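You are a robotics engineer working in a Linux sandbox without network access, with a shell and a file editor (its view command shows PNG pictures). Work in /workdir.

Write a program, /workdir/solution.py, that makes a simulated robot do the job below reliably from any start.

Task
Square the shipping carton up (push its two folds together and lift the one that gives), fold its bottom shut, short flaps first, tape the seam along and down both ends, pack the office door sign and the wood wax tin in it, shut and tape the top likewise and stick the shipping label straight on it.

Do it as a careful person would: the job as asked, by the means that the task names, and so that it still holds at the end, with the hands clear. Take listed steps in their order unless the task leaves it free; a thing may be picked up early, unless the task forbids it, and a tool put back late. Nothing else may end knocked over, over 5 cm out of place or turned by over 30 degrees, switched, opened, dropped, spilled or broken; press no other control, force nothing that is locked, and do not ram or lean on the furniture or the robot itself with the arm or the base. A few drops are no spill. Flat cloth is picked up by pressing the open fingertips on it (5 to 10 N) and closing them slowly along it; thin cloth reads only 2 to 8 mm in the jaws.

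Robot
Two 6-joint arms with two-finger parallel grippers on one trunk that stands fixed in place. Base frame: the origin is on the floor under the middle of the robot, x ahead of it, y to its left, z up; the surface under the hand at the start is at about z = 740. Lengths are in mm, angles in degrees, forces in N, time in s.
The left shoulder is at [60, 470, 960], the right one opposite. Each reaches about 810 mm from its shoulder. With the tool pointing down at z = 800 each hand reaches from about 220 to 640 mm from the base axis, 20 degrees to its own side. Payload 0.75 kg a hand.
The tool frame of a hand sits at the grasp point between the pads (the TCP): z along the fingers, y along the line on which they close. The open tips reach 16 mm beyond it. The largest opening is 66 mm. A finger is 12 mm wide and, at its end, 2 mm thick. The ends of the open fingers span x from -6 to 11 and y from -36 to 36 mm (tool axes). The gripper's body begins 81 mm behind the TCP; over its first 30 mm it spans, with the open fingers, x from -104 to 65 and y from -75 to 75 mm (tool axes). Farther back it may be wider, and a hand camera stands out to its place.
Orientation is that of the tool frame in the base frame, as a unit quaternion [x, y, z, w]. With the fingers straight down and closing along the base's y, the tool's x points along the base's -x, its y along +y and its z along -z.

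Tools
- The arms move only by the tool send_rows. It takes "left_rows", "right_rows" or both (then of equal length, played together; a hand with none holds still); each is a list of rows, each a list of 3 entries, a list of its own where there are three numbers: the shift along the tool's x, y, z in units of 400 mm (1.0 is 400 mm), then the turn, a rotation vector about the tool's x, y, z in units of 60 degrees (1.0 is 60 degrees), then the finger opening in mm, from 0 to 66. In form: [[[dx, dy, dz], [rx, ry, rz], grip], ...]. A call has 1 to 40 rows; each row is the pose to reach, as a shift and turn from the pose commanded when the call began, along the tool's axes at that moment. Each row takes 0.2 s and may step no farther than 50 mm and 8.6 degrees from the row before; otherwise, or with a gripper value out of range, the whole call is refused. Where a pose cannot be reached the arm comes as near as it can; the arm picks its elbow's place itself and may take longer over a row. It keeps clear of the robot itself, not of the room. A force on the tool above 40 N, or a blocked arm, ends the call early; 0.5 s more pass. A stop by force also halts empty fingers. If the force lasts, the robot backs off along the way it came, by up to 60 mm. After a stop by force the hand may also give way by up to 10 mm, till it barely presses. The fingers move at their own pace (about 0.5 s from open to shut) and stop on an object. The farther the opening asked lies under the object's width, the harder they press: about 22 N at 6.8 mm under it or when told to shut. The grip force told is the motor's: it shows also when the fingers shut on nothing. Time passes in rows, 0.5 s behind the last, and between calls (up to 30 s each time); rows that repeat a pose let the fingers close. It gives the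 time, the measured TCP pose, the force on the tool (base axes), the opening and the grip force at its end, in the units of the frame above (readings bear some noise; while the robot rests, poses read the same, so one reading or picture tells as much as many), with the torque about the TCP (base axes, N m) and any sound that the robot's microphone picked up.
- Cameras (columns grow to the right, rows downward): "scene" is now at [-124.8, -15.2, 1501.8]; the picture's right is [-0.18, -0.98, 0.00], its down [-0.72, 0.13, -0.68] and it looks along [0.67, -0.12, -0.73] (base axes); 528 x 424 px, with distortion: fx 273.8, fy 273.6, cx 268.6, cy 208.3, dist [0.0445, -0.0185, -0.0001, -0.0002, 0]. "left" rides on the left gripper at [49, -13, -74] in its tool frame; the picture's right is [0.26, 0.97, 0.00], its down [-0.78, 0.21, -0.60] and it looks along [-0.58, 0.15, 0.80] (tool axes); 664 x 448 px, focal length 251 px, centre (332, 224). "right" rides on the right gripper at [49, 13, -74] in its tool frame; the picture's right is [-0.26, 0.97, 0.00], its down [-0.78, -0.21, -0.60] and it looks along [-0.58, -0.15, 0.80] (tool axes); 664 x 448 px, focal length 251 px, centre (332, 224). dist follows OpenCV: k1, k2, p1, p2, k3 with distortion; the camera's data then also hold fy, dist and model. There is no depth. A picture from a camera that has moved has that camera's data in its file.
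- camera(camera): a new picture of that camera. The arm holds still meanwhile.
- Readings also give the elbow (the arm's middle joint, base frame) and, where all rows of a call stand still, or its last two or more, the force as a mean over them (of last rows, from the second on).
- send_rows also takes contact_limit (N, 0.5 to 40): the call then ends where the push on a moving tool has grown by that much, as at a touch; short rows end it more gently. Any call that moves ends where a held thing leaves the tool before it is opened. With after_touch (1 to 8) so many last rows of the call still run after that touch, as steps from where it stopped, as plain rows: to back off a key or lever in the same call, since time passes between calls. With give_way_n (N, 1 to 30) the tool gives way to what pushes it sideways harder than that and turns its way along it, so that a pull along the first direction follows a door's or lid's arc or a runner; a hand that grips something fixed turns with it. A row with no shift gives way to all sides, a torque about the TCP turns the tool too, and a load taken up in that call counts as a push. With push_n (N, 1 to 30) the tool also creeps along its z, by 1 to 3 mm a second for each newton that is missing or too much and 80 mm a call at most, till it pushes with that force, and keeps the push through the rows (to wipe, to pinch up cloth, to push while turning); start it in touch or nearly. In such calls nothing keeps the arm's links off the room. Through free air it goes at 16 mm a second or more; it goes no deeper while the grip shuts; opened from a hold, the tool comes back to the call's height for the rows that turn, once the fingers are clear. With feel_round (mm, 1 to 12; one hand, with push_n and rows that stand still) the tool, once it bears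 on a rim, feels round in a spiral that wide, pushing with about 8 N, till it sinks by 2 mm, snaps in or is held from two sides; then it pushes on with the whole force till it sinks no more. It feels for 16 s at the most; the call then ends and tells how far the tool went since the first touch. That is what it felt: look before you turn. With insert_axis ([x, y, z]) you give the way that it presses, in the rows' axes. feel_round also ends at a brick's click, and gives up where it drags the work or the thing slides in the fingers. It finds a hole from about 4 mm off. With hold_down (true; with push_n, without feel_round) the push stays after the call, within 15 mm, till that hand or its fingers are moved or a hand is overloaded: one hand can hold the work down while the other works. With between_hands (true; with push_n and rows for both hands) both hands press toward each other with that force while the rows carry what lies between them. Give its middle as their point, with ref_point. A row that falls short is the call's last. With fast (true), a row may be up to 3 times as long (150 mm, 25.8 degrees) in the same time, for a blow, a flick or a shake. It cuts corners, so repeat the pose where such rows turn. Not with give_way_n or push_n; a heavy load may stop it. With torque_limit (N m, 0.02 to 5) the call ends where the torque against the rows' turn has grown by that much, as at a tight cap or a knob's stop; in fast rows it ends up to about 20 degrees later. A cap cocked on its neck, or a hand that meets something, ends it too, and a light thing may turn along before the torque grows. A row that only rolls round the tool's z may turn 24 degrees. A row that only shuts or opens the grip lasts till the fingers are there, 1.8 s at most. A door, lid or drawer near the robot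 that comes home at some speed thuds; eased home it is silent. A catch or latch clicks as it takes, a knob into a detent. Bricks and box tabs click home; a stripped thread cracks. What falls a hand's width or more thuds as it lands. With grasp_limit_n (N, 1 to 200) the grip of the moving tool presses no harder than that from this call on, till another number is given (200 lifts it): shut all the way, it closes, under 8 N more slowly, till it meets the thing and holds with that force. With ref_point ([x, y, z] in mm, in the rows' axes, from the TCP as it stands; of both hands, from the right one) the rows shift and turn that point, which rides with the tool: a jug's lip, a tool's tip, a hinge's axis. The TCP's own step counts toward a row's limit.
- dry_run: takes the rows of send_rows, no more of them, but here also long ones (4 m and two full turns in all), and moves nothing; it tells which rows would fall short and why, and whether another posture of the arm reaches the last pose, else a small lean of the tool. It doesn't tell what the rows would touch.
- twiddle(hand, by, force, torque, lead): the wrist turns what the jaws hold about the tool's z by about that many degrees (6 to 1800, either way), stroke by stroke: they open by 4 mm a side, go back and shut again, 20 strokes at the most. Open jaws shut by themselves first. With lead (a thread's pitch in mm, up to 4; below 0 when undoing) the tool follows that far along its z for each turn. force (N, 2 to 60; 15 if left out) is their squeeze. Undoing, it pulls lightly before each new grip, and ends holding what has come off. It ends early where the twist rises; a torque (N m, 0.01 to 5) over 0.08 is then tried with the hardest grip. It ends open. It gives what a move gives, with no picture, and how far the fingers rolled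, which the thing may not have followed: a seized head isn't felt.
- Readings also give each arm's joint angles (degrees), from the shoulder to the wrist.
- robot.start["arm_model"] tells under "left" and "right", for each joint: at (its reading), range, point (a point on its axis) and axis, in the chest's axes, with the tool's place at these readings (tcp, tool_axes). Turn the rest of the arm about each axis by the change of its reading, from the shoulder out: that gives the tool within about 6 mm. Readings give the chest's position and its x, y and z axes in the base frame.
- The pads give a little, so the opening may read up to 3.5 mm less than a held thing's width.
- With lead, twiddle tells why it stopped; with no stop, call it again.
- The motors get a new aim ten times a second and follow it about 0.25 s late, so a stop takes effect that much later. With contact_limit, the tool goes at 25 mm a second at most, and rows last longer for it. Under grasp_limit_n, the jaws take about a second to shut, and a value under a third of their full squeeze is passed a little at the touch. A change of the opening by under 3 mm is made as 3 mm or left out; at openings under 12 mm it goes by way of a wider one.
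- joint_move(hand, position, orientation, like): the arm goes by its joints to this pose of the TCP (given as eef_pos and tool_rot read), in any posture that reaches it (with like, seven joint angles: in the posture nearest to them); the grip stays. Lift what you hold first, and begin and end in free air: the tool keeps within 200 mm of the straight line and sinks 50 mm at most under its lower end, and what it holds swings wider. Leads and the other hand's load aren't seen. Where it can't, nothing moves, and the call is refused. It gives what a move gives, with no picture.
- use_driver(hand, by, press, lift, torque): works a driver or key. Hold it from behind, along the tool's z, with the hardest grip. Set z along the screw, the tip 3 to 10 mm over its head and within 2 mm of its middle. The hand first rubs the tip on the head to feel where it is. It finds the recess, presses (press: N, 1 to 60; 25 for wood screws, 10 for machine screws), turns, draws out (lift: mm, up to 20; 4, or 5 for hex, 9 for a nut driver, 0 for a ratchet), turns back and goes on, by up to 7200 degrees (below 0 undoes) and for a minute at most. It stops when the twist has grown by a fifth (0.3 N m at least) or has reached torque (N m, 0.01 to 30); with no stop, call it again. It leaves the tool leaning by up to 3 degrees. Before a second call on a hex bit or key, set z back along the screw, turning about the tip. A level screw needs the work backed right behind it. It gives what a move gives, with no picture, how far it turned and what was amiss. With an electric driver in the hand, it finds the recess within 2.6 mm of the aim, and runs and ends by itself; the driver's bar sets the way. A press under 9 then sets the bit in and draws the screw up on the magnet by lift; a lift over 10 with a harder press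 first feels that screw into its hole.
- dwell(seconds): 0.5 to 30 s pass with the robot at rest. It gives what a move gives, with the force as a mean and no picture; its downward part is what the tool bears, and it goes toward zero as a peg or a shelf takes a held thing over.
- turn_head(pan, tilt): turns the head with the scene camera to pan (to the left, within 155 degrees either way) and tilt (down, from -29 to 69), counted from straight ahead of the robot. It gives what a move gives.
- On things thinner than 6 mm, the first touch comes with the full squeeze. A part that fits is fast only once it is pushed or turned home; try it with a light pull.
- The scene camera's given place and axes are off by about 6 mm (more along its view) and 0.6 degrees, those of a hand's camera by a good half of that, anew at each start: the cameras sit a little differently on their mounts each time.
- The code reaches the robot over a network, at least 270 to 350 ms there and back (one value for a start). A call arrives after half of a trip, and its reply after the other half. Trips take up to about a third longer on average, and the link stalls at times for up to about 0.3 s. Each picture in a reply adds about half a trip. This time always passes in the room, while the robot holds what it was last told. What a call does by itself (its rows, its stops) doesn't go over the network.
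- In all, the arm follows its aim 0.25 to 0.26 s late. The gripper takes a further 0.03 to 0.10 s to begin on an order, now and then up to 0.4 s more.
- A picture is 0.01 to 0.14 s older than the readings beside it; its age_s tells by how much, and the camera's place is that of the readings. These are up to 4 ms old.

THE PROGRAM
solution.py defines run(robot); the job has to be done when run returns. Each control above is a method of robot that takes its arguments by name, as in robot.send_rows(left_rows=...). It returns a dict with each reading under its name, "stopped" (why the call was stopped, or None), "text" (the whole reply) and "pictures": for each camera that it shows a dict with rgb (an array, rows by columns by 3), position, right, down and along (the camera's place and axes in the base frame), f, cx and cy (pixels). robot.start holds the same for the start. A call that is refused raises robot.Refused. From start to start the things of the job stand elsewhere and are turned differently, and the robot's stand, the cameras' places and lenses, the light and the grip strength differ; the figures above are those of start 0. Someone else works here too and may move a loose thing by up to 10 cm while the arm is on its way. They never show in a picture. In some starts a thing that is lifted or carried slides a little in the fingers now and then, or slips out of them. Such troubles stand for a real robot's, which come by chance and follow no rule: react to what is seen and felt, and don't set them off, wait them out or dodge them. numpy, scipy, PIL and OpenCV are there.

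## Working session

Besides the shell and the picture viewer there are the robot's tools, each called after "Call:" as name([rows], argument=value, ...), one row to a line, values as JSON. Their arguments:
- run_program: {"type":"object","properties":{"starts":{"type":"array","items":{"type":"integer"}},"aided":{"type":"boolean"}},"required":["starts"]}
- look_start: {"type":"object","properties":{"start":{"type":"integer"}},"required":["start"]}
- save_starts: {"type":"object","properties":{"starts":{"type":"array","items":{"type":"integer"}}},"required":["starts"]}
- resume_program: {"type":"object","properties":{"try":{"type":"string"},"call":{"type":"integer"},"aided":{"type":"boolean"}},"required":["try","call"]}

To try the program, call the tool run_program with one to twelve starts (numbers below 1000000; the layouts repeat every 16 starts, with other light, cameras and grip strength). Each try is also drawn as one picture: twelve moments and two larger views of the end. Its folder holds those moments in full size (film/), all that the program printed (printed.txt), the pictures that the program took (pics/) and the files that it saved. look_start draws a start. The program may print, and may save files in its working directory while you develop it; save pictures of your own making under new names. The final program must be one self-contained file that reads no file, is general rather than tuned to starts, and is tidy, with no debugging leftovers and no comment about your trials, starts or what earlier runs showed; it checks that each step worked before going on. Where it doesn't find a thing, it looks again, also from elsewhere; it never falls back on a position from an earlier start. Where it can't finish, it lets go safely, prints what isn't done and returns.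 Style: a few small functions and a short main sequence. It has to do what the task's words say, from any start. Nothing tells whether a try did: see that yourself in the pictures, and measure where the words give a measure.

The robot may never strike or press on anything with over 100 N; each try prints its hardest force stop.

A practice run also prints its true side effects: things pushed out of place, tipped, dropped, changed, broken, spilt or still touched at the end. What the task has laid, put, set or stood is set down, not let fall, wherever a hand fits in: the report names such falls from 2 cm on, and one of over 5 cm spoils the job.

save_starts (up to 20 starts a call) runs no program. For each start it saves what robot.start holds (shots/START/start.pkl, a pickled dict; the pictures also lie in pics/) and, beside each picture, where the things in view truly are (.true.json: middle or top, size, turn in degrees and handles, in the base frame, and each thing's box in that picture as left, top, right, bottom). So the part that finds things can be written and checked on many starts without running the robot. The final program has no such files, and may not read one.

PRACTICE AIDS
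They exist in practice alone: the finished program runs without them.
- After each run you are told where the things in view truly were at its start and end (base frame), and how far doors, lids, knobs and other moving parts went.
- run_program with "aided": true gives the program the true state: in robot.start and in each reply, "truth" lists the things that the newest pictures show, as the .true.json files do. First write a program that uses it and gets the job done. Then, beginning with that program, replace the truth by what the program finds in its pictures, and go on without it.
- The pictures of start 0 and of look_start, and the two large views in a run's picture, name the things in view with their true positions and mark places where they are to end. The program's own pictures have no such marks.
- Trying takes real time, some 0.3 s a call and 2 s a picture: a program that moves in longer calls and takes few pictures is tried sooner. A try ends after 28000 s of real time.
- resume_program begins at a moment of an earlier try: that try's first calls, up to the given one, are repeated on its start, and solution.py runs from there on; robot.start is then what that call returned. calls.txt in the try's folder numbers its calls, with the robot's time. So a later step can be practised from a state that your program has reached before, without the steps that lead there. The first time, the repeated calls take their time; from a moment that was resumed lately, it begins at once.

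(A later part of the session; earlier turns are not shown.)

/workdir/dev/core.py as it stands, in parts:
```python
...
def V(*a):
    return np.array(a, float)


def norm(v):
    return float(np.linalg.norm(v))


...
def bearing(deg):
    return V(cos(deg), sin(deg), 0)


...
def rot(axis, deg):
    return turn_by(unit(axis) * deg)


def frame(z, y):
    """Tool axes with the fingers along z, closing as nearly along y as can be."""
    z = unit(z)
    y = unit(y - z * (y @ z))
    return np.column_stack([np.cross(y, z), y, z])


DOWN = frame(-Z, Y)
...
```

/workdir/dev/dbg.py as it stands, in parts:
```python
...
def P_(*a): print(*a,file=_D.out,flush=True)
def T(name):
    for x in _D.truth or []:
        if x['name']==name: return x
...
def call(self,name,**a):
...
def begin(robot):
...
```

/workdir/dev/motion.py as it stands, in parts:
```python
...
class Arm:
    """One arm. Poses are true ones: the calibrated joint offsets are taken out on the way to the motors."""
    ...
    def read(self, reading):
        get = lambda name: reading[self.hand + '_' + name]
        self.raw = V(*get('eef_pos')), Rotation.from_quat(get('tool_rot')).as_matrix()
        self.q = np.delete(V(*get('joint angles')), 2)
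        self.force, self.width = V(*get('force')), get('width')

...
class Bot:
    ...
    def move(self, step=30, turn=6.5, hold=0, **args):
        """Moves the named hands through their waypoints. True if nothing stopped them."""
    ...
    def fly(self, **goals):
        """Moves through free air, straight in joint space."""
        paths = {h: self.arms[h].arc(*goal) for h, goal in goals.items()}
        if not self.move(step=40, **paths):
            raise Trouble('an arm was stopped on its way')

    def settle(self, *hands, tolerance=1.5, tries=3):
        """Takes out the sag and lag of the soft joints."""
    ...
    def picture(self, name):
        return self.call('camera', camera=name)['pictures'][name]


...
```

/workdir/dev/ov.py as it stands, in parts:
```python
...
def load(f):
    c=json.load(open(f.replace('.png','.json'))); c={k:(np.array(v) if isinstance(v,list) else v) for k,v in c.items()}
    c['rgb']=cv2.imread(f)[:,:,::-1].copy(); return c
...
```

```bash
cd /workdir; cat dev/dbg.py dev/mk.py dev/e3.py dev/show.py dev/log.sh dev/ov.py
```

```text
# ---------------------------------------------------------------- DEV ONLY
import pickle as _pk, base64 as _b64
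np.set_printoptions(precision=1, suppress=True, linewidth=170)
class _D: n=0; log={}; out=open('log.txt','w'); pics=[]; bot=None; truth=None; S={}; verbose=True
def P_(*a): print(*a,file=_D.out,flush=True)
def T(name):
    for x in _D.truth or []:
        if x['name']==name: return x
def tstate():
    o=[]
    for x in _D.truth or []:
        n=x['name']
        if n.startswith('shipping carton'):
            n=''.join(w[0] for w in n.split()[2:]) if 'back' not in n else 'B'+''.join(w[0] for w in n.split()[3:])
            if 'now' in x:
                if abs(x['now'])>1: o.append('%s=%.0f'%(n,x['now']))
            elif n=='': o.insert(0,'C%s y%.0f t%s'%([int(v) for v in x['centre']],x['yaw'],x.get('tilt')))
        elif n=='red tape gun' and x.get('tilt',0)+abs(x['centre'][2]-769)>0: o.append('G%s y%.0f t%s'%([int(v) for v in x['centre']],x['yaw'],x.get('tilt')))
    return ' '.join(sorted(o))
def _mark():
    _D.log[_D.n]=_pk.dumps(({h:a.__dict__ for h,a in _D.bot.arms.items()},_D.S,_D.n))
    _pk.dump(_D.log,open('states.pkl','wb'))
_call=Bot.call
def call(self,name,**a):
    _D.bot=self
    if _D.n and (_D.n not in _D.log or True): _mark()
    r=_call(self,name,**a); _D.n+=1
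    if r.get('truth'): _D.truth=r['truth']
    if name=='camera':
        _D.pics.append((_D.n,a['camera'],{k:v for k,v in r['pictures'][a['camera']].items() if k!='rgb'},{h:dict(x.__dict__) for h,x in self.arms.items()},_D.truth))
        _pk.dump(_D.pics,open('pics.pkl','wb')); cv2.imwrite('p%03d_%s.png'%(_D.n,a['camera']),r['pictures'][a['camera']]['rgb'][:,:,::-1])
        P_('#%d pic %s'%(_D.n,a['camera']),tstate())
    ex=[l for l in r['text'].split('\n') if not l.startswith(('left_','right_','chest','head','clock','left joints','right joints','taken','stops so','stopped'))]
    if ex: P_('   !',' | '.join(ex)[:300])
    return r
Bot.call=call
_play=Bot.play
def play(self,dense,options):
    r=_play(self,dense,options); _mark()
    s='#%d %.0fs'%(_D.n,self.reply['clock'])
    for h in dense:
        a=self.arms[h]; m=-a.miss()
        s+=' %s%s e%s%s F%s w%.1f'%(h[0].upper(),a.pose[0].round().astype(int),m[:3].round().astype(int),m[3:].round().astype(int),a.force.round().astype(int),a.width)
    st=self.reply['stopped']
    P_(s,('STOP '+st[11:75]) if st else '',tstate())
    return r
Bot.play=play
def begin(robot):
    st=robot.start; extra=0
    if 'left_eef_pos' not in st:
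        st=robot.dwell(seconds=.5); extra=1
        class W:
            start=st
            def __getattr__(s,k): return getattr(r0,k)
        r0=robot; robot=W()
    b=Bot(robot); _D.bot=b; _D.truth=st.get('truth')
    if globals().get('RESUME'):
        arms,S,_D.n=_pk.loads(_b64.b64decode(RESUME)); _D.S.update(S); _D.n+=extra
        for h in HANDS: b.arms[h].__dict__.update(arms[h])
    return b
def cframe():
    c=T('shipping carton inside'); u=bearing(c['yaw']); v=np.cross(Z,u)
    return V(*c['top'][:2],740)+v*45,u,v
def ang():
    for n in ('left wall','right wall','back wall'):
        x=T('shipping carton '+n)
        if x: return x['now'] if n!='back wall' else 180-x['now']
import sys,glob,pickle,base64,os
# mk.py main.py [run call]
a=sys.argv[1:]
parts=[p for p in open('/workdir/dev/parts.txt').read().split()]
src=''.join(open('/workdir/dev/'+p).read() for p in parts+['dbg.py',a[0]])
if len(a)>1:
    run=sorted(glob.glob('/workdir/runs/'+a[1]+'*'))[-1]
    src+='\nRESUME=%r\n'%base64.b64encode(pickle.load(open(run+'/states.pkl','rb'))[int(a[2])]).decode()
    print(run)
open('/workdir/solution.py','w').write(src); compile(src,'s','exec')
def run(robot):
    b=begin(robot); R_,L_=b.right,b.left
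    R_.offsets=V(-0.8,0.43,-1.0,1.46,1.9,-1.63); L_.offsets=V(1.36,1.0,-.15,-3.79,.88,3.93)
    for a in (R_,L_): a.adopt(a.sent)
    g=T('red tape gun'); gx=bearing(g['yaw']); gy=np.cross(Z,gx); H=V(*g['handles'][0])
    Rg=frame(-Z,gy); p=H+gx*45
    b.fly(left=(V(250,330,1000),DOWN,66),right=(p+Z*90,Rg,60)); b.picture('scene')
    b.move(right=(p-Z*8,)); b.settle('right'); b.picture('right')
    b.move(right=(None,None,0),hold=4); b.picture('right')
    b.move(right=(p+Z*100,),step=15); b.picture('right'); b.picture('scene')
    G=np.column_stack([gx,gy,Z]); rel=G.T@Rg; roller=V(141.5+93.4-45,-33.5,8)
    def gun(pr,t,phi):
        x=-(t*cos(phi)+Z*sin(phi)); y=-t*sin(phi)+Z*cos(phi); G=np.column_stack([x,y,np.cross(x,y)])
        return pr-G@roller,G@rel
    t=bearing(160)
    for phi in (100,70,40,20): P_(phi,inverse('right',*gun(V(500,-150,850),t,phi),R_.q))
    b.move(right=(p+Z*200,))
    b.fly(right=gun(V(500,-150,900),t,40)); b.picture('right'); b.picture('scene')
    b.move(right=gun(V(500,-150,900),t,100)); b.picture('right'); b.picture('scene')
    b.move(right=gun(V(500,-150,900),t,20)); b.picture('right'); b.picture('scene')
import sys,glob,os,pickle,numpy as np
from PIL import Image, ImageDraw
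sys.path.insert(0,'/workdir/dev'); from ov import proj
# show.py [run] [slice|n1,n2] [cols] [scale]
a=sys.argv[1:]
runs=sorted(glob.glob('/workdir/runs/*'))
run=runs[-1] if not a or a[0]=='-' else [r for r in runs if a[0] in os.path.basename(r)][-1]
ps=pickle.load(open(run+'/pics.pkl','rb'))
if len(a)>1 and a[1]!='-':
    ps=eval('ps[%s]'%a[1]) if ':' in a[1] else [p for p in ps if p[0] in [int(x) for x in a[1].split(',')]]
cols=int(a[2]) if len(a)>2 else 3; sc=float(a[3]) if len(a)>3 else 0.7
w,h=int(664*sc),int(448*sc)
W=Image.new('RGB',(w*cols,h*((len(ps)+cols-1)//cols)))
for k,(n,name,c,*_) in enumerate(ps):
    im=Image.open(run+'/p%03d_%s.png'%(n,name)).convert('RGB').point(lambda v:255*(v/255)**.8)
    if name=='scene':
        u,v=proj(c,[[float(os.environ.get('CX',400)),float(os.environ.get('CY',-130)),float(os.environ.get('CZ',880))]])[0]; s=c['f']*float(os.environ.get('ZM',.45))
        im=im.crop((int(u-s),int(v-s*.675),int(u+s),int(v+s*.675)))
    elif c['down'][2]>0: im=im.rotate(180)
    im=im.resize((w,h),Image.LANCZOS)
    ImageDraw.Draw(im).text((3,3),'%d %s'%(n,name),fill=(255,255,0))
    W.paste(im,((k%cols)*w,(k//cols)*h))
W.save('/tmp/m.png'); print(run,len(ps))
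#!/bin/bash
# log.sh [run] [n]
r=$(ls -d /workdir/runs/*${1}* | tail -1); echo $r; tail -n ${2:-60} $r/log.txt | sed 's/  */ /g; s/\[ /[/g' | cut -c1-${3:-230}
import json,numpy as np,cv2,sys
def load(f):
    c=json.load(open(f.replace('.png','.json'))); c={k:(np.array(v) if isinstance(v,list) else v) for k,v in c.items()}
    c['rgb']=cv2.imread(f)[:,:,::-1].copy(); return c
def proj(c,P):
    P=np.atleast_2d(P)-c['position']; x=P@c['right']/(P@c['along']); y=P@c['down']/(P@c['along'])
    if 'dist' in c:
        k1,k2,p1,p2,k3=c['dist']; r=x*x+y*y; s=1+k1*r+k2*r*r+k3*r**3
        x,y=x*s+2*p1*x*y+p2*(r+2*x*x),y*s+p1*(r+2*y*y)+2*p2*x*y
    return np.c_[c['cx']+c['f']*x,c['cy']+c.get('fy',c['f'])*y]
def unproj(c,uv,z):
    uv=np.atleast_2d(uv).astype(float)
    x=(uv[:,0]-c['cx'])/c['f']; y=(uv[:,1]-c['cy'])/c.get('fy',c['f'])
    if 'dist' in c:
        K=np.array([[c['f'],0,c['cx']],[0,c['fy'],c['cy']],[0,0,1]])
        x,y=cv2.undistortPoints(uv[:,None],K,c['dist'])[:,0].T
    d=np.outer(x,c['right'])+np.outer(y,c['down'])+c['along']
    return c['position']+d*((z-c['position'][2])/d[:,2])[:,None]
def ortho(c,z,x0,x1,y0,y1,s=1):
    X,Y=np.meshgrid(np.arange(x1,x0,-1/s),np.arange(y1,y0,-1/s),indexing='ij')
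    uv=proj(c,np.c_[X.ravel(),Y.ravel(),np.full(X.size,z)]).astype(np.float32).reshape(*X.shape,2)
    return cv2.remap(c['rgb'],uv[...,0],uv[...,1],cv2.INTER_CUBIC)
```

View /workdir/start0/pics/000_scene.png

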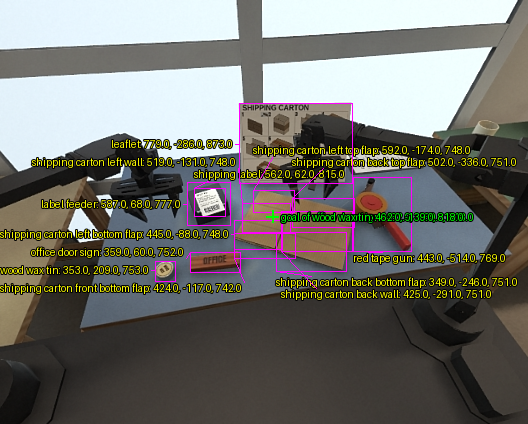

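```bash
cd /workdir; dev/log.sh 012 40; python3 dev/show.py 012 - 3 0.7; python3 -c "
import json
t=json.load(open('shots/9/pics/000_scene.true.json'))
for x in (t if isinstance(t,list) else t['things']): print(x)
" | cut -c1-420
```

```text
/workdir/runs/012_start9
#1 3s L[250 328 1000] e[0 -2 0][0 0 0] F[2 -1 1] w66.1 R[432 -479 853] e[-1 5 -6][1 1 0] F[4 0 0] w60.0 Bw=178 C[415, -100, 742] y-73 t0 lw=2
#2 pic scene Bw=178 C[415, -100, 742] y-73 t0 lw=2
#3 6s R[434 -480 763] e[2 4 2][1 -1 0] F[1 0 3] w60.0 Bw=178 C[415, -100, 742] y-73 t0 lw=2
#4 6s R[433 -481 760] e[1 3 -1][0 0 0] F[1 -1 2] w60.0 Bw=178 C[415, -100, 742] y-73 t0 lw=2
#5 8s R[430 -483 760] e[-2 1 -1][0 0 1] F[0 0 1] w60.0 Bw=178 C[415, -100, 742] y-73 t0 lw=2
#6 9s R[430 -484 760] e[-2 0 -1][0 0 0] F[0 0 1] w60.0 Bw=178 C[415, -100, 742] y-73 t0 lw=2
#7 pic right Bw=178 C[415, -100, 742] y-73 t0 lw=2 rw=2
#8 11s R[430 -484 760] e[-2 -1 -1][0 0 0] F[0 0 2] w21.7 Bw=178 C[415, -100, 742] y-73 t0 lw=2 rw=2
#9 pic right Bw=178 C[415, -100, 742] y-73 t0 lw=2 rw=2
#10 14s R[422 -485 855] e[-10 -2 -14][0 2 0] F[0 1 -7] w22.0 Bw=178 C[415, -100, 742] y-73 t0 G[463, -458, 814] y11 t18 lw=2 rw=2
#11 pic right Bw=178 C[415, -100, 742] y-73 t0 G[463, -458, 814] y11 t18 lw=2 rw=2
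#12 pic scene Bw=178 C[415, -100, 742] y-73 t0 G[463, -458, 814] y11 t18 lw=2 rw=2
100 [15. 29.2 93.3 110.6 61.1 62.1]
70 [23.8 16.6 112.9 121.3 57.7 21.3]
40 [35.2 14.4 128. 138.8 60. -26.3]
20 [42.1 21.3 133.4 149.7 67.8 -57.5]
#13 17s R[425 -487 954] e[-7 -4 -15][0 3 0] F[1 0 -6] w21.7 Bw=178 C[415, -100, 742] y-73 t0 G[454, -463, 897] y11 t40 rw=2
#14 22s R[384 -116 1036] e[0 -8 -12][-2 2 0] F[4 2 -5] w21.7 Bw=178 C[415, -100, 742] y-73 t0 G[431, -73, 1029] y28 t104 lw=2 rw=2
#15 24s R[386 -108 1037] e[0 -8 -10][-2 2 0] F[3 0 -5] w21.7 Bw=178 C[415, -100, 742] y-73 t0 G[438, -71, 1028] y26 t112 lw=2 rw=2
#16 pic right Bw=178 C[415, -100, 742] y-73 t0 G[438, -71, 1028] y26 t112 lw=2
#17 pic scene Bw=178 C[415, -100, 742] y-73 t0 G[438, -71, 1028] y26 t112 lw=2
#18 28s R[560 -172 1070] e[-5 -7 -11][-2 1 0] F[-4 -1 -4] w21.7 Bw=178 C[415, -100, 742] y-73 t0 G[587, -126, 1031] y87 t123 lw=2
#19 pic right Bw=178 C[415, -100, 742] y-73 t0 G[587, -125, 1031] y87 t123 lw=2
#20 pic scene Bw=178 C[415, -100, 742] y-73 t0 G[587, -125, 1031] y87 t123 lw=2
#21 32s R[345 -92 984] e[-1 -7 -13][-2 2 0] F[3 2 -7] w21.7 Bw=178 C[415, -100, 742] y-73 t0 G[399, -57, 987] y17 t101 lw=2
#22 pic right Bw=178 C[415, -100, 742] y-73 t0 G[400, -58, 987] y17 t101 lw=2
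#23 pic scene Bw=178 C[415, -100, 742] y-73 t0 G[400, -58, 987] y17 t101 lw=2
/workdir/runs/012_start9 11
{'name': 'shipping carton', 'centre': [415.0, -100.0, 742.0], 'size': [220.0, 101.0, 4.0], 'yaw': -73.0, 'tilt': 0, 'foot_top_z': [740.0, 743.0]}
{'name': 'office door sign', 'centre': [335.0, 72.0, 752.0], 'size': [150.0, 45.0, 24.0], 'yaw': 10.0, 'tilt': 0, 'foot_top_z': [740.0, 764.0], 'box': [274, 220, 287, 254]}
{'name': 'shipping carton inside', 'top': [373.0, -113.0, 818.0], 'size': [208.0, 138.0], 'yaw': -73.0}
{'name': 'wood wax tin', 'centre': [390.0, 204.0, 753.0], 'size': [54.0, 54.0, 26.0], 'yaw': 66.0, 'tilt': 0, 'foot_top_z': [740.0, 766.0], 'box': [247, 212, 259, 226]}
{'name': 'shipping label', 'centre': [545.0, 128.0, 815.0], 'size': [76.0, 114.0, 0.0], 'yaw': -69.0, 'tilt': 0, 'foot_top_z': [814.0, 816.0], 'box': [269, 178, 289, 198]}
{'name': 'shipping carton left bottom flap', 'centre': [324.0, -92.0, 748.0], 'handles': [[302.0, -123.0, 749.0]], 'moves': 'turns', 'axis': [0.29, -0.96, 0.03], 'pivot': [360.0, -80.0, 748.0], 'now': 0.0, 'shut_open': [90.0, 0.0], 'box': [302, 237, 343, 258]}
{'name': 'shipping carton front bottom flap', 'centre': [330.0, -126.0, 742.0], 'handles': [[291.0, -101.0, 742.0]], 'moves': 'turns', 'axis': [-0.29, 0.96, 0.0], 'pivot': [367.0, -115.0, 742.0], 'now': 0.0, 'shut_open': [90.0, 0.0], 'box': [302, 239, 361, 259]}
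{'name': 'shipping carton left wall', 'centre': [405.0, -67.0, 748.0], 'moves': 'turns', 'axis': [-0.96, -0.29, 0.0], 'pivot': [427.0, -138.0, 749.0], 'now': 2.0, 'shut_open': [90.0, 0.0], 'box': [297, 218, 338, 241]}
{'name': 'shipping carton back bottom flap', 'centre': [374.0, -270.0, 751.0], 'handles': [[356.0, -312.0, 751.0]], 'moves': 'turns', 'axis': [0.29, -0.96, 0.0], 'pivot': [411.0, -258.0, 751.0], 'now': 0.0, 'shut_open': [90.0, 0.0], 'box': [339, 235, 401, 256]}
{'name': 'shipping carton back wall', 'centre': [459.0, -244.0, 751.0], 'moves': 'turns', 'axis': [-0.96, -0.29, 0.0], 'pivot': [491.0, -349.0, 749.0], 'now': 178.0, 'shut_open': [90.0, 0.0], 'box': [332, 215, 393, 239]}
{'name': 'shipping carton left top flap', 'centre': [486.0, -42.0, 748.0], 'handles': [[515.0, -33.0, 748.0]], 'moves': 'turns', 'axis': [-0.29, 0.96, -0.03], 'pivot': [450.0, -53.0, 748.0], 'now': 0.0, 'shut_open': [90.0, 0.0], 'box': [295, 205, 331, 221]}
{'name': 'shipping carton front top flap', 'centre': [500.0, -74.0, 742.0], 'handles': [[529.0, -66.0, 742.0]], 'moves': 'turns', 'axis': [0.29, -0.96, 0.0], 'pivot': [464.0, -85.0, 742.0], 'now': 0.0, 'shut_open': [90.0, 0.0]}
{'name': 'shipping carton back top flap', 'centre': [544.0, -218.0, 751.0], 'handles': [[573.0, -209.0, 751.0]], 'moves': 'turns', 'axis': [-0.29, 0.96, 0.0], 'pivot': [508.0, -229.0, 751.0], 'now': 0.0, 'shut_open': [90.0, 0.0], 'box': [328, 202, 381, 218]}
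{'name': 'label feeder', 'centre': [569.0, 138.0, 777.0], 'size': [120.0, 118.0, 75.0], 'yaw': -69.0, 'tilt': 0, 'foot_top_z': [740.0, 815.0], 'box': [263, 173, 293, 203]}
{'name': 'red tape gun', 'centre': [476.0, -457.0, 769.0], 'size': [307.0, 125.0, 58.0], 'yaw': 11.0, 'tilt': 0, 'foot_top_z': [740.0, 798.0], 'handles': [[388.0, -492.0, 769.0]], 'box': [396, 198, 447, 269]}
```

View /tmp/m.png

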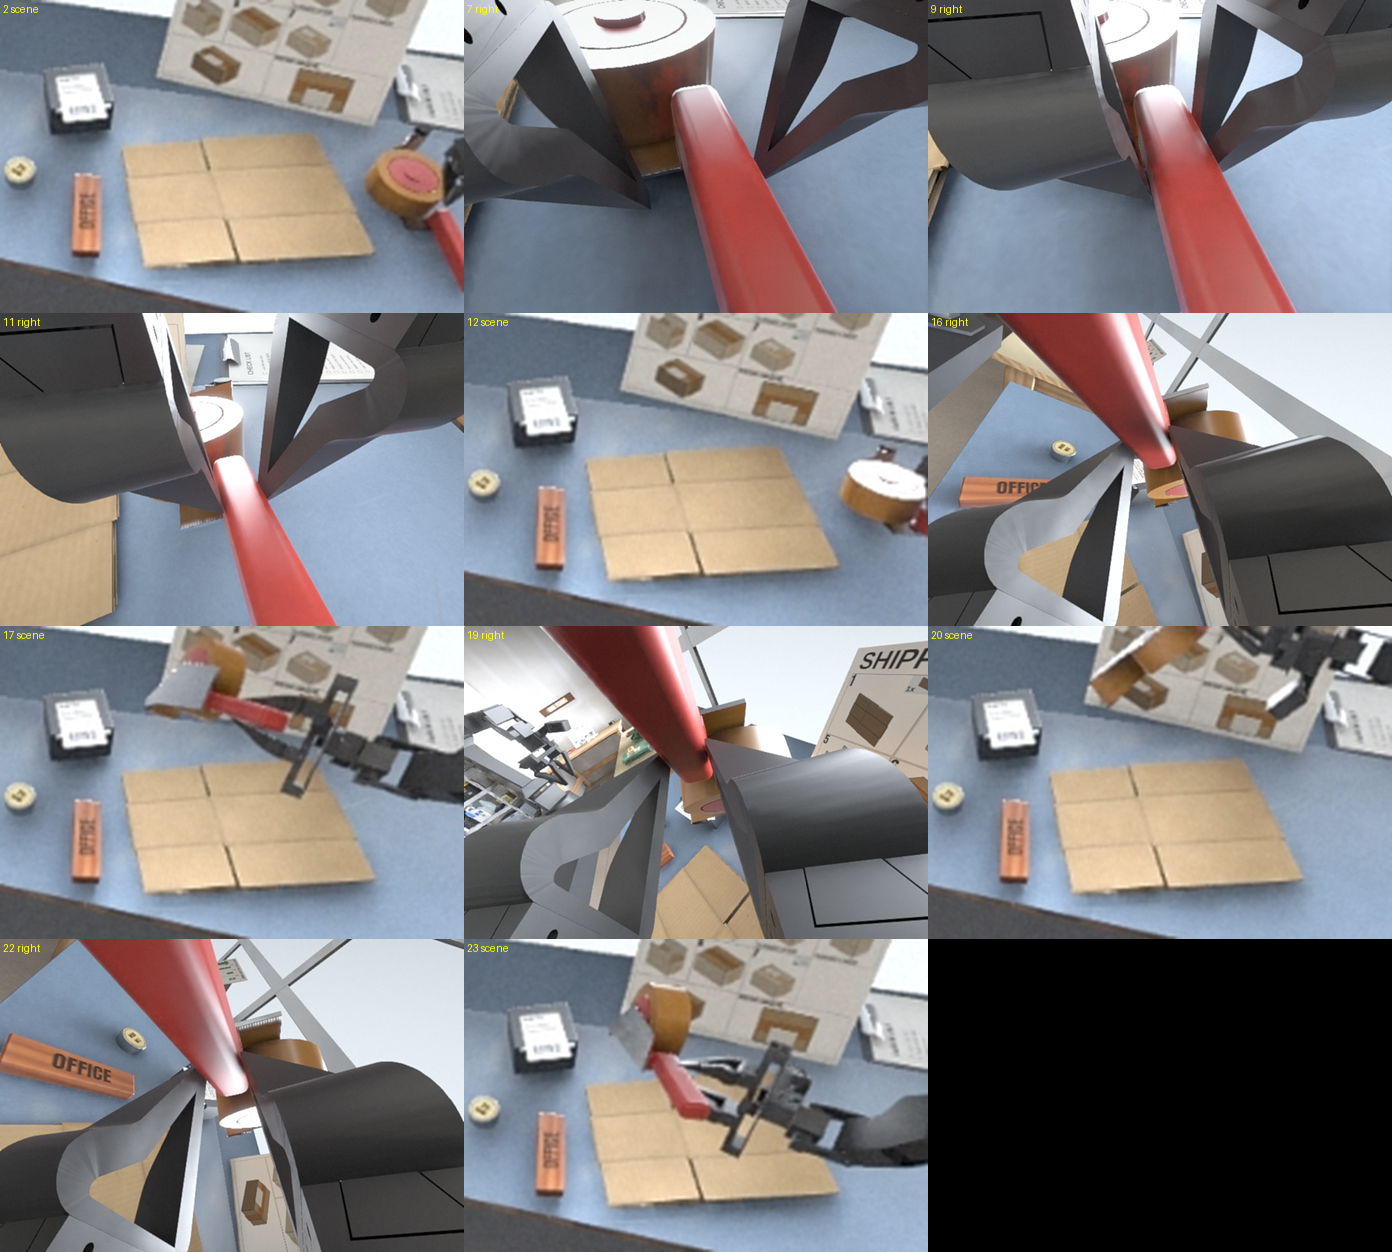

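```bash
cd /workdir; cat > /tmp/a.py <<'E'
exec(open('dev/core.py').read()+open('dev/motion.py').read())
import pickle
np.set_printoptions(precision=1,suppress=True)
for n,name,c,arms,tr in pickle.load(open('runs/012_start9/pics.pkl','rb')):
    a=Arm.__new__(Arm); a.__dict__.update(arms['right']); p,R=a.pose
    g=[x for x in tr if x['name']=='red tape gun']
    if g:
        g=g[0]; C=R.T@(V(*g['centre'])-p); H=R.T@(V(*g['handles'][0])-p); d=C-H
        print(n,C,H,round(np.degrees(np.arctan2(d[2],d[0])),1),round(np.degrees(np.arcsin(d[1]/norm(d))),1),g['tilt'],g['size'])
E
python3 /tmp/a.py; python3 - <<'E'
from PIL import Image
im=Image.open('/workdir/runs/012_start9/p023_scene.png'); print(im.size)
a=Image.open('/workdir/runs/012_start9/p022_right.png'); 
import glob; print(glob.glob('/workdir/runs/012_start9/*')[:40]); print(glob.glob('/workdir/runs/012_start9/film/*'))
E
```

```text
2 [-48.5  11.3  83.7] [44.4 -7.1 84.2] -179.7 11.2 0 [307.0, 125.0, 58.0]
7 [-50.1  17.6  -9.6] [43.   0.2 -9.1] -179.7 10.6 0 [307.0, 125.0, 58.0]
9 [-49.8  18.4  -9.5] [43.   1.5 -8.9] -179.6 10.3 0 [307.0, 125.0, 58.0]
11 [-46.6  18.4  39.1] [43.7  0.3 12.6] 163.7 10.9 18 [307.0, 125.0, 58.0]
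12 [-46.6  18.4  39.1] [42.7  0.1 12.6] 163.5 11.1 18 [307.0, 125.0, 58.0]
16 [-31.7  17.8  53. ] [41.2  2.1 -5.3] 141.3 9.6 112 [307.0, 125.0, 58.0]
17 [-31.7  17.8  53. ] [41.2  2.1 -5.3] 141.3 9.6 112 [307.0, 125.0, 58.0]
19 [-34.9  15.5  54.9] [41.9  1.3  0.8] 144.8 8.6 123 [307.0, 125.0, 58.0]
20 [-34.9  15.5  54.9] [41.9  1.3  0.8] 144.8 8.6 123 [307.0, 125.0, 58.0]
22 [-34.6  19.7  51. ] [41.9  4.1 -3.8] 144.4 9.4 101 [307.0, 125.0, 58.0]
23 [-34.6  19.7  51. ] [41.9  4.1 -3.8] 144.4 9.4 101 [307.0, 125.0, 58.0]
(528, 424)
['/workdir/runs/012_start9/p009_right.png', '/workdir/runs/012_start9/log.txt', '/workdir/runs/012_start9/film', '/workdir/runs/012_start9/calls.txt', '/workdir/runs/012_start9/solution.py', '/workdir/runs/012_start9/p002_scene.png', '/workdir/runs/012_start9/p007_right.png', '/workdir/runs/012_start9/pics.pkl', '/workdir/runs/012_start9/p020_scene.png', '/workdir/runs/012_start9/printed.txt', '/workdir/runs/012_start9/p019_right.png', '/workdir/runs/012_start9/p016_right.png', '/workdir/runs/012_start9/p011_right.png', '/workdir/runs/012_start9/pics', '/workdir/runs/012_start9/p022_right.png', '/workdir/runs/012_start9/p017_scene.png', '/workdir/runs/012_start9/p023_scene.png', '/workdir/runs/012_start9/film.png', '/workdir/runs/012_start9/states.pkl', '/workdir/runs/012_start9/p012_scene.png']
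['/workdir/runs/012_start9/film/10_33s.png', '/workdir/runs/012_start9/film/08_29s.png', '/workdir/runs/012_start9/film/02_9s.png', '/workdir/runs/012_start9/film/09_29s.png', '/workdir/runs/012_start9/film/11_33s.png', '/workdir/runs/012_start9/film/01_4s.png', '/workdir/runs/012_start9/film/04_14s.png', '/workdir/runs/012_start9/film/00_0s.png', '/workdir/runs/012_start9/film/05_15s.png', '/workdir/runs/012_start9/film/03_9s.png', '/workdir/runs/012_start9/film/07_25s.png', '/workdir/runs/012_start9/film/06_22s.png']
```

```bash
cd /workdir; cat >> dev/dbg.py <<'E'
def gun_in_tool(b):
    g=T('red tape gun')
    if not g or 'handles' not in g: return
    p,R=b.right.pose; C=R.T@(V(*g['centre'])-p); H=R.T@(V(*g['handles'][0])-p); d=C-H
    P_('    gun C',C,'H',H,'ang %.1f side %.1f'%(np.degrees(np.arctan2(d[2],abs(d[0]))),np.degrees(np.arcsin(d[1]/norm(d)))),'gf',b.reply.get('right_grasp_force'))
E
cat > dev/e4.py <<'E'
def run(robot):
    b=begin(robot); R_,L_=b.right,b.left
    b.fly(left=(V(250,330,1000),DOWN,66)); b.picture('scene')
    for al,flip,gxo,h in ((35,1,50,766),(0,1,50,769),(30,-1,50,766)):
        g=T('red tape gun'); gx=bearing(g['yaw']); gy=np.cross(Z,gx); H=V(*g['handles'][0])
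        Rg=rot(gy,-al)@frame(-Z,flip*gy); p=H+gx*gxo; p[2]=h
        P_('variant',al,flip,Rg[:,2],gx)
        try: b.fly(right=(p+Z*90,Rg,56))
        except Trouble as e: P_(e); continue
        b.move(right=(p,),contact_limit=10); b.settle('right'); b.picture('right'); gun_in_tool(b)
        b.move(right=(None,None,0),hold=5); gun_in_tool(b)
        for dz in (20,40,70,100,140,180):
            b.move(right=(p+Z*dz,),step=12); gun_in_tool(b)
        b.call('dwell',seconds=5); gun_in_tool(b); b.picture('right'); b.picture('scene')
        b.move(right=(p+Z*4,),step=12); gun_in_tool(b)
        b.move(right=(None,None,56),hold=3); b.move(right=(p+Z*120,)); b.picture('scene')
E
python3 dev/mk.py e4.py
```

```text
(no output)
```

Call:
run_program(starts=[9,25], aided=true)

```text
start 9: the program ran to its end; ended at 123 s after 61 calls; force stops 0; side effects: none; picture: runs/013_start9/film.png
truly, at the start (base frame, mm): shipping carton middle [415.0, -100.0, 742.0], turned -73.0 degrees; office door sign middle [335.0, 72.0, 752.0], turned 10.0 degrees; shipping carton inside top [373.0, -113.0, 818.0], turned -73.0 degrees; wood wax tin middle [390.0, 204.0, 753.0], turned 66.0 degrees; shipping label middle [545.0, 128.0, 815.0], turned -69.0 degrees; shipping carton left bottom flap middle [324.0, -92.0, 748.0], turned to 0.0 degrees (shut 90.0, open 0.0); shipping carton front bottom flap middle [330.0, -126.0, 742.0], turned to 0.0 degrees (shut 90.0, open 0.0); shipping carton left wall middle [405.0, -67.0, 748.0], turned to 2.0 degrees (shut 90.0, open 0.0); shipping carton back bottom flap middle [374.0, -270.0, 751.0], turned to 0.0 degrees (shut 90.0, open 0.0); shipping carton back wall middle [459.0, -244.0, 751.0], turned to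 178.0 degrees (shut 90.0, open 0.0); shipping carton left top flap middle [486.0, -42.0, 748.0], turned to 0.0 degrees (shut 90.0, open 0.0); shipping carton front top flap middle [500.0, -74.0, 742.0], turned to 0.0 degrees (shut 90.0, open 0.0); shipping carton back top flap middle [544.0, -218.0, 751.0], turned to 0.0 degrees (shut 90.0, open 0.0); label feeder middle [569.0, 138.0, 777.0], turned -69.0 degrees; red tape gun middle [476.0, -457.0, 769.0], turned 11.0 degrees
truly, at the end (base frame, mm): shipping carton middle [415.0, -100.0, 742.0], turned -73.0 degrees; office door sign middle [335.0, 72.0, 752.0], turned 10.0 degrees; shipping carton inside top [373.0, -113.0, 818.0], turned -73.0 degrees; wood wax tin middle [390.0, 204.0, 753.0], turned 66.0 degrees; shipping label middle [545.0, 128.0, 815.0], turned -69.0 degrees; red tape gun middle [484.0, -475.0, 769.0], turned 9.0 degrees; shipping carton right wall middle [470.0, -277.0, 744.0], turned to 2.0 degrees (shut 90.0, open 0.0); shipping carton back bottom flap middle [374.0, -270.0, 751.0], turned to 0.0 degrees (shut 90.0, open 0.0); shipping carton back wall middle [459.0, -244.0, 751.0], turned to 178.0 degrees (shut 90.0, open 0.0); shipping carton right top flap middle [551.0, -252.0, 744.0], turned to -0.0 degrees (shut 90.0, open 0.0); shipping carton back top flap middle [544.0, -218.0, 751.0], turned to 0.0 degrees (shut 90.0, open 0.0); clipboard middle [795.0, -640.0, 749.0], turned -2.0 degrees; shipping carton front bottom flap middle [330.0, -126.0, 742.0], turned to 0.0 degrees (shut 90.0, open 0.0); label feeder middle [569.0, 138.0, 777.0], turned -69.0 degrees; leaflet middle [781.0, -224.0, 873.0], turned -97.0 degrees; shipping carton left bottom flap middle [324.0, -92.0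, 748.0], turned to 0.0 degrees (shut 90.0, open 0.0)
truly, parts that move: shipping carton left bottom flap turns from 90 (shut) to 0 (open) degrees: 0 at the start, 0 to 0 on the way, 0 at the end; shipping carton front bottom flap turns from 90 (shut) to 0 (open) degrees: 0 at the start, 0 to 0 on the way, 0 at the end; shipping carton left wall turns from 90 (shut) to 0 (open) degrees: 2 at the start, 2 to 2 on the way, 2 at the end; shipping carton back bottom flap turns from 90 (shut) to 0 (open) degrees: 0 at the start, 0 to 0 on the way, 0 at the end; shipping carton back wall turns from 90 (shut) to 0 (open) degrees: 178 at the start, 178 to 178 on the way, 178 at the end; shipping carton left top flap turns from 90 (shut) to 0 (open) degrees: 0 at the start, 0 to 0 on the way, 0 at the end; shipping carton front top flap turns from 90 (shut) to 0 (open) degrees: 0 at the start, 0 to 0 on the way, 0 at the end; shipping carton back top flap turns from 90 (shut) to 0 (open) degrees: 0 at the start, 0 to 0 on the way, 0 at the end

start 25: the program ran to its end; ended at 123 s after 63 calls; force stops 0; side effects: none; picture: runs/013_start25/film.png
truly, at the start (base frame, mm): shipping carton middle [415.0, -100.0, 742.0], turned -73.0 degrees; office door sign middle [335.0, 72.0, 752.0], turned 10.0 degrees; shipping carton inside top [373.0, -113.0, 818.0], turned -73.0 degrees; wood wax tin middle [391.0, 204.0, 753.0], turned 66.0 degrees; shipping label middle [545.0, 128.0, 815.0], turned -69.0 degrees; shipping carton left bottom flap middle [324.0, -92.0, 748.0], turned to 0.0 degrees (shut 90.0, open 0.0); shipping carton front bottom flap middle [330.0, -126.0, 742.0], turned to 0.0 degrees (shut 90.0, open 0.0); shipping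 carton left wall middle [405.0, -67.0, 748.0], turned to 2.0 degrees (shut 90.0, open 0.0); shipping carton back bottom flap middle [374.0, -270.0, 751.0], turned to 0.0 degrees (shut 90.0, open 0.0); shipping carton back wall middle [459.0, -244.0, 751.0], turned to 178.0 degrees (shut 90.0, open 0.0); shipping carton left top flap middle [486.0, -42.0, 748.0], turned to 0.0 degrees (shut 90.0, open 0.0); shipping carton front top flap middle [500.0, -74.0, 742.0], turned to 0.0 degrees (shut 90.0, open 0.0); label feeder middle [569.0, 138.0, 777.0], turned -69.0 degrees; shipping carton back top flap middle [544.0, -218.0, 751.0], turned to 0.0 degrees (shut 90.0, open 0.0); red tape gun middle [476.0, -458.0, 769.0], turned 11.0 degrees
truly, at the end (base frame, mm): shipping carton middle [415.0, -100.0, 742.0], turned -73.0 degrees; office door sign middle [335.0, 72.0, 752.0], turned 10.0 degrees; shipping carton inside top [373.0, -113.0, 818.0], turned -73.0 degrees; wood wax tin middle [391.0, 204.0, 753.0], turned 66.0 degrees; shipping label middle [545.0, 128.0, 815.0], turned -69.0 degrees; red tape gun middle [503.0, -481.0, 769.0], turned 10.0 degrees; shipping carton right bottom flap middle [388.0, -302.0, 744.0], turned to -0.0 degrees (shut 90.0, open 0.0); shipping carton right wall middle [469.0, -278.0, 744.0], turned to 2.0 degrees (shut 90.0, open 0.0); shipping carton back bottom flap middle [374.0, -270.0, 751.0], turned to 0.0 degrees (shut 90.0, open 0.0); shipping carton back wall middle [459.0, -244.0, 751.0], turned to 178.0 degrees (shut 90.0, open 0.0); shipping carton right top flap middle [551.0, -253.0, 744.0], turned to -0.0 degrees (shut 90.0, open 0.0); shipping carton back top flap middle [544.0, -218.0, 751.0], turned to 0.0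 degrees (shut 90.0, open 0.0); clipboard middle [795.0, -640.0, 749.0], turned -2.0 degrees; shipping carton front bottom flap middle [330.0, -126.0, 742.0], turned to 0.0 degrees (shut 90.0, open 0.0); label feeder middle [569.0, 138.0, 777.0], turned -69.0 degrees; leaflet middle [781.0, -224.0, 873.0], turned -97.0 degrees
truly, parts that move: shipping carton left bottom flap turns from 90 (shut) to 0 (open) degrees: 0 at the start, 0 to 0 on the way, 0 at the end; shipping carton front bottom flap turns from 90 (shut) to 0 (open) degrees: 0 at the start, 0 to 0 on the way, 0 at the end; shipping carton left wall turns from 90 (shut) to 0 (open) degrees: 2 at the start, 2 to 2 on the way, 2 at the end; shipping carton back bottom flap turns from 90 (shut) to 0 (open) degrees: 0 at the start, 0 to 0 on the way, 0 at the end; shipping carton back wall turns from 90 (shut) to 0 (open) degrees: 178 at the start, 178 to 178 on the way, 178 at the end; shipping carton left top flap turns from 90 (shut) to 0 (open) degrees: 0 at the start, 0 to 0 on the way, 0 at the end; shipping carton front top flap turns from 90 (shut) to 0 (open) degrees: 0 at the start, 0 to 0 on the way, 0 at the end; shipping carton back top flap turns from 90 (shut) to 0 (open) degrees: 0 at the start, 0 to 0 on the way, 0 at the end
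```

```bash
cd /workdir; for s in 9 25; do grep -E "gun|variant|!" runs/013_start$s/log.txt | sed 's/  */ /g' | cut -c1-150; done; python3 dev/show.py 013_start9 - 4 0.55
```

```text
variant 35 1 [ 0.6 0.1 -0.8] [1. 0.2 0. ]
 gun C [-37.4 13.6 23.3] H [ 39.5 -2.5 -31.2] ang 35.3 side 9.7 gf None
 gun C [-37.6 9.1 22.1] H [ 38. -13.1 -30.7] ang 34.9 side 13.5 gf 22.9
 gun C [-38.7 5.7 25.1] H [ 35.9 -11.6 -31.6] ang 37.3 side 10.4 gf 22.8
 gun C [-40.5 4. 25.1] H [ 34.1 -11.6 -32.4] ang 37.6 side 9.4 gf 23.5
 gun C [-45.6 2.2 24.2] H [ 30.5 -13.1 -31.3] ang 36.1 side 9.2 gf 22.7
 gun C [-50.6 2.6 23.1] H [ 26.3 -13.5 -31.5] ang 35.4 side 9.7 gf 23.0
 gun C [-54. 4.9 21.6] H [ 23.3 -11.6 -30.7] ang 34.1 side 10.0 gf 22.7
 gun C [-55.8 7.4 21.1] H [ 21.7 -10.1 -31.1] ang 34.0 side 10.6 gf 22.8
 gun C [-54.9 7.5 21.6] H [ 22.5 -9.8 -30.9] ang 34.2 side 10.5 gf 22.4
 gun C [-38.8 7.3 23.8] H [ 37.4 -9.2 -31.1] ang 35.8 side 10.0 gf 23.5
variant 0 1 [ 0. 0. -1.] [1. 0.2 0. ]
 gun C [-43.5 16.9 -0.7] H [49.9 -0.2 -0.3] ang -0.3 side 10.4 gf None
 gun C [-43.4 17.5 -1.1] H [49.9 0.3 -0.9] ang -0.1 side 10.5 gf 23.1
 gun C [-43.9 16.8 -1.1] H [49.5 -0.4 -1.2] ang 0.0 side 10.5 gf 23.0
 gun C [-44.4 17.5 3.2] H [48.3 0.2 -5.2] ang 5.2 side 10.5 gf 23.1
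 gun C [-44.8 18.2 10.3] H [ 45.8 -0.4 -11.8] ang 13.7 side 11.3 gf 22.8
 gun C [-44.8 18.3 18.4] H [ 40.5 -0.2 -18.8] ang 23.6 side 11.2 gf 23.0
 gun C [-41.5 19.2 30.8] H [ 31.9 -0.2 -27. ] ang 38.3 side 11.7 gf 23.2
 gun C [-39.5 19.8 32.5] H [ 30.2 -0.2 -28.4] ang 41.2 side 12.2 gf 22.5
 gun C [-39.2 19.3 32.4] H [ 30.1 0.2 -28.8] ang 41.4 side 11.7 gf 22.9
 gun C [-44.7 16.7 0.2] H [49.6 -0.4 -1.6] ang 1.1 side 10.3 gf 23.0
variant 30 -1 [ 0.5 0.1 -0.9] [1. 0.2 0. ]
 gun C [ 43.8 -17.4 20.1] H [-37.9 -0.1 -26.4] ang 29.6 side -10.5 gf None
 gun C [ 42. -17. 20.1] H [-38.8 1.6 -26.1] ang 29.8 side -11.3 gf 23.1
 gun C [ 39.8 -19.2 20.9] H [-40. 0.2 -27.6] ang 31.3 side -11.7 gf 22.9
 gun C [ 35.7 -20.6 21.4] H [-41.8 -1.1 -29.2] ang 33.1 side -11.9 gf 23.0
 gun C [ 32.6 -20.6 21.9] H [-44.3 -0.5 -30.6] ang 34.3 side -12.2 gf 22.8
 gun C [ 30.9 -19.7 21.7] H [-45.9 -0.4 -30.6] ang 34.2 side -11.7 gf 22.8
 gun C [ 29.1 -19.1 22.1] H [-47.2 0.8 -31.8] ang 35.2 side -12.0 gf 23.3
 gun C [ 28.8 -18.8 21. ] H [-47.4 0.1 -32.5] ang 35.1 side -11.5 gf 23.0
 gun C [ 29.1 -18.8 21.4] H [-46.9 0.4 -32.4] ang 35.3 side -11.6 gf 22.8
 gun C [ 42.5 -17.3 21. ] H [-38.1 1.3 -27.5] ang 31.0 side -11.2 gf 23.2
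variant 35 1 [ 0.6 0.1 -0.8] [1. 0.2 0. ]
 gun C [-39.9 18.8 23. ] H [ 36. -0.8 -29.8] ang 34.8 side 12.0 gf None
 gun C [-40.6 8.7 23.7] H [ 35.3 -12.2 -29.3] ang 34.9 side 12.7 gf 32.7
 gun C [-41.5 6.3 25.7] H [ 33. -11. -30.6] ang 37.1 side 10.5 gf 32.1
 gun C [-43.4 4. 25.5] H [ 32.2 -12.1 -30.3] ang 36.5 side 9.7 gf 32.1
 gun C [-47.3 1.7 24.5] H [ 29. -13.3 -30. ] ang 35.6 side 9.1 gf 32.5
 gun C [-52.7 3.1 24. ] H [ 24.6 -12.8 -29.4] ang 34.6 side 9.6 gf 32.0
 gun C [-56.6 5.2 22.8] H [ 21.7 -11.6 -29.6] ang 33.8 side 10.1 gf 32.0
 gun C [-58. 7.5 21.6] H [ 20.2 -10.2 -29.4] ang 33.1 side 10.8 gf 32.7
 gun C [-57.7 6.9 22.2] H [ 20.6 -9.7 -30.2] ang 33.8 side 10.0 gf 31.6
 gun C [-41.2 6.5 25.2] H [ 34.4 -9.7 -30. ] ang 36.1 side 9.8 gf 32.2
variant 0 1 [ 0. 0. -1.] [1. 0.2 0. ]
 gun C [-47.4 16.3 -2.9] H [46.5 -1.3 -1.5] ang -0.9 side 10.6 gf None
 gun C [-45.9 17.2 -2.4] H [47.8 0.4 -1.7] ang -0.4 side 10.2 gf 32.8
 gun C [-46.9 17.4 -0.8] H [47. -0.4 -3.2] ang 1.5 side 10.7 gf 33.7
 gun C [-47.3 17.1 3.4] H [46. -0.7 -7.5] ang 6.7 side 10.7 gf 32.8
 gun C [-47.7 18.2 11.8] H [ 42.3 -0. -14. ] ang 16.0 side 11.0 gf 32.5
 gun C [-47.3 18.3 20.5] H [ 37.2 -0.6 -19.6] ang 25.4 side 11.4 gf 33.5
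 gun C [-45.9 18.7 25. ] H [ 34. 0.1 -23.1] ang 31.1 side 11.3 gf 33.4
 gun C [-44.7 19.1 26.4] H [ 33.2 0.3 -23.8] ang 32.8 side 11.4 gf 33.1
 gun C [-45. 19.4 26. ] H [ 32.9 -0.6 -24.5] ang 33.0 side 12.2 gf 33.4
 gun C [-46.4 16.9 1.3] H [46.3 0.1 -3.5] ang 2.9 side 10.2 gf 33.2
variant 30 -1 [ 0.5 0.1 -0.9] [1. 0.2 0. ]
 gun C [ 26.6 -16.5 48.5] H [-54.3 0.3 1.2] ang 30.3 side -10.1 gf None
 gun C [ 27.4 -19.4 48.8] H [-54.3 -3.5 1.2] ang 30.3 side -9.5 gf 33.3
 gun C [ 27.8 -19. 48.1] H [-52.2 -2.7 -0.9] ang 31.5 side -9.8 gf 33.3
 gun C [ 25.8 -20.7 48.1] H [-55.5 -2.4 1.4] ang 29.9 side -11.1 gf 33.4
 gun C [ 17.6 -20.8 50.3] H [-56.6 -2.3 -6.1] ang 37.2 side -11.2 gf 33.1
 gun C [ 10.9 -19.7 51.9] H [-53.3 -0.1 -15.5] ang 46.4 side -11.9 gf 33.4
 gun C [ 0.8 -19. 53.8] H [-44.1 1. -29. ] ang 61.5 side -11.9 gf 32.9
 gun C [ -6. -18.8 53.2] H [-36.7 0.6 -35.3] ang 70.9 side -11.7 gf 33.1
 gun C [ -5.9 -18.3 53.1] H [-36.7 1.2 -34.6] ang 70.6 side -11.9 gf 33.1
 gun C [ 30.4 -18.1 45.4] H [-48.2 -0.3 -5.9] ang 33.2 side -10.8 gf 33.0
/workdir/runs/013_start9 13
```

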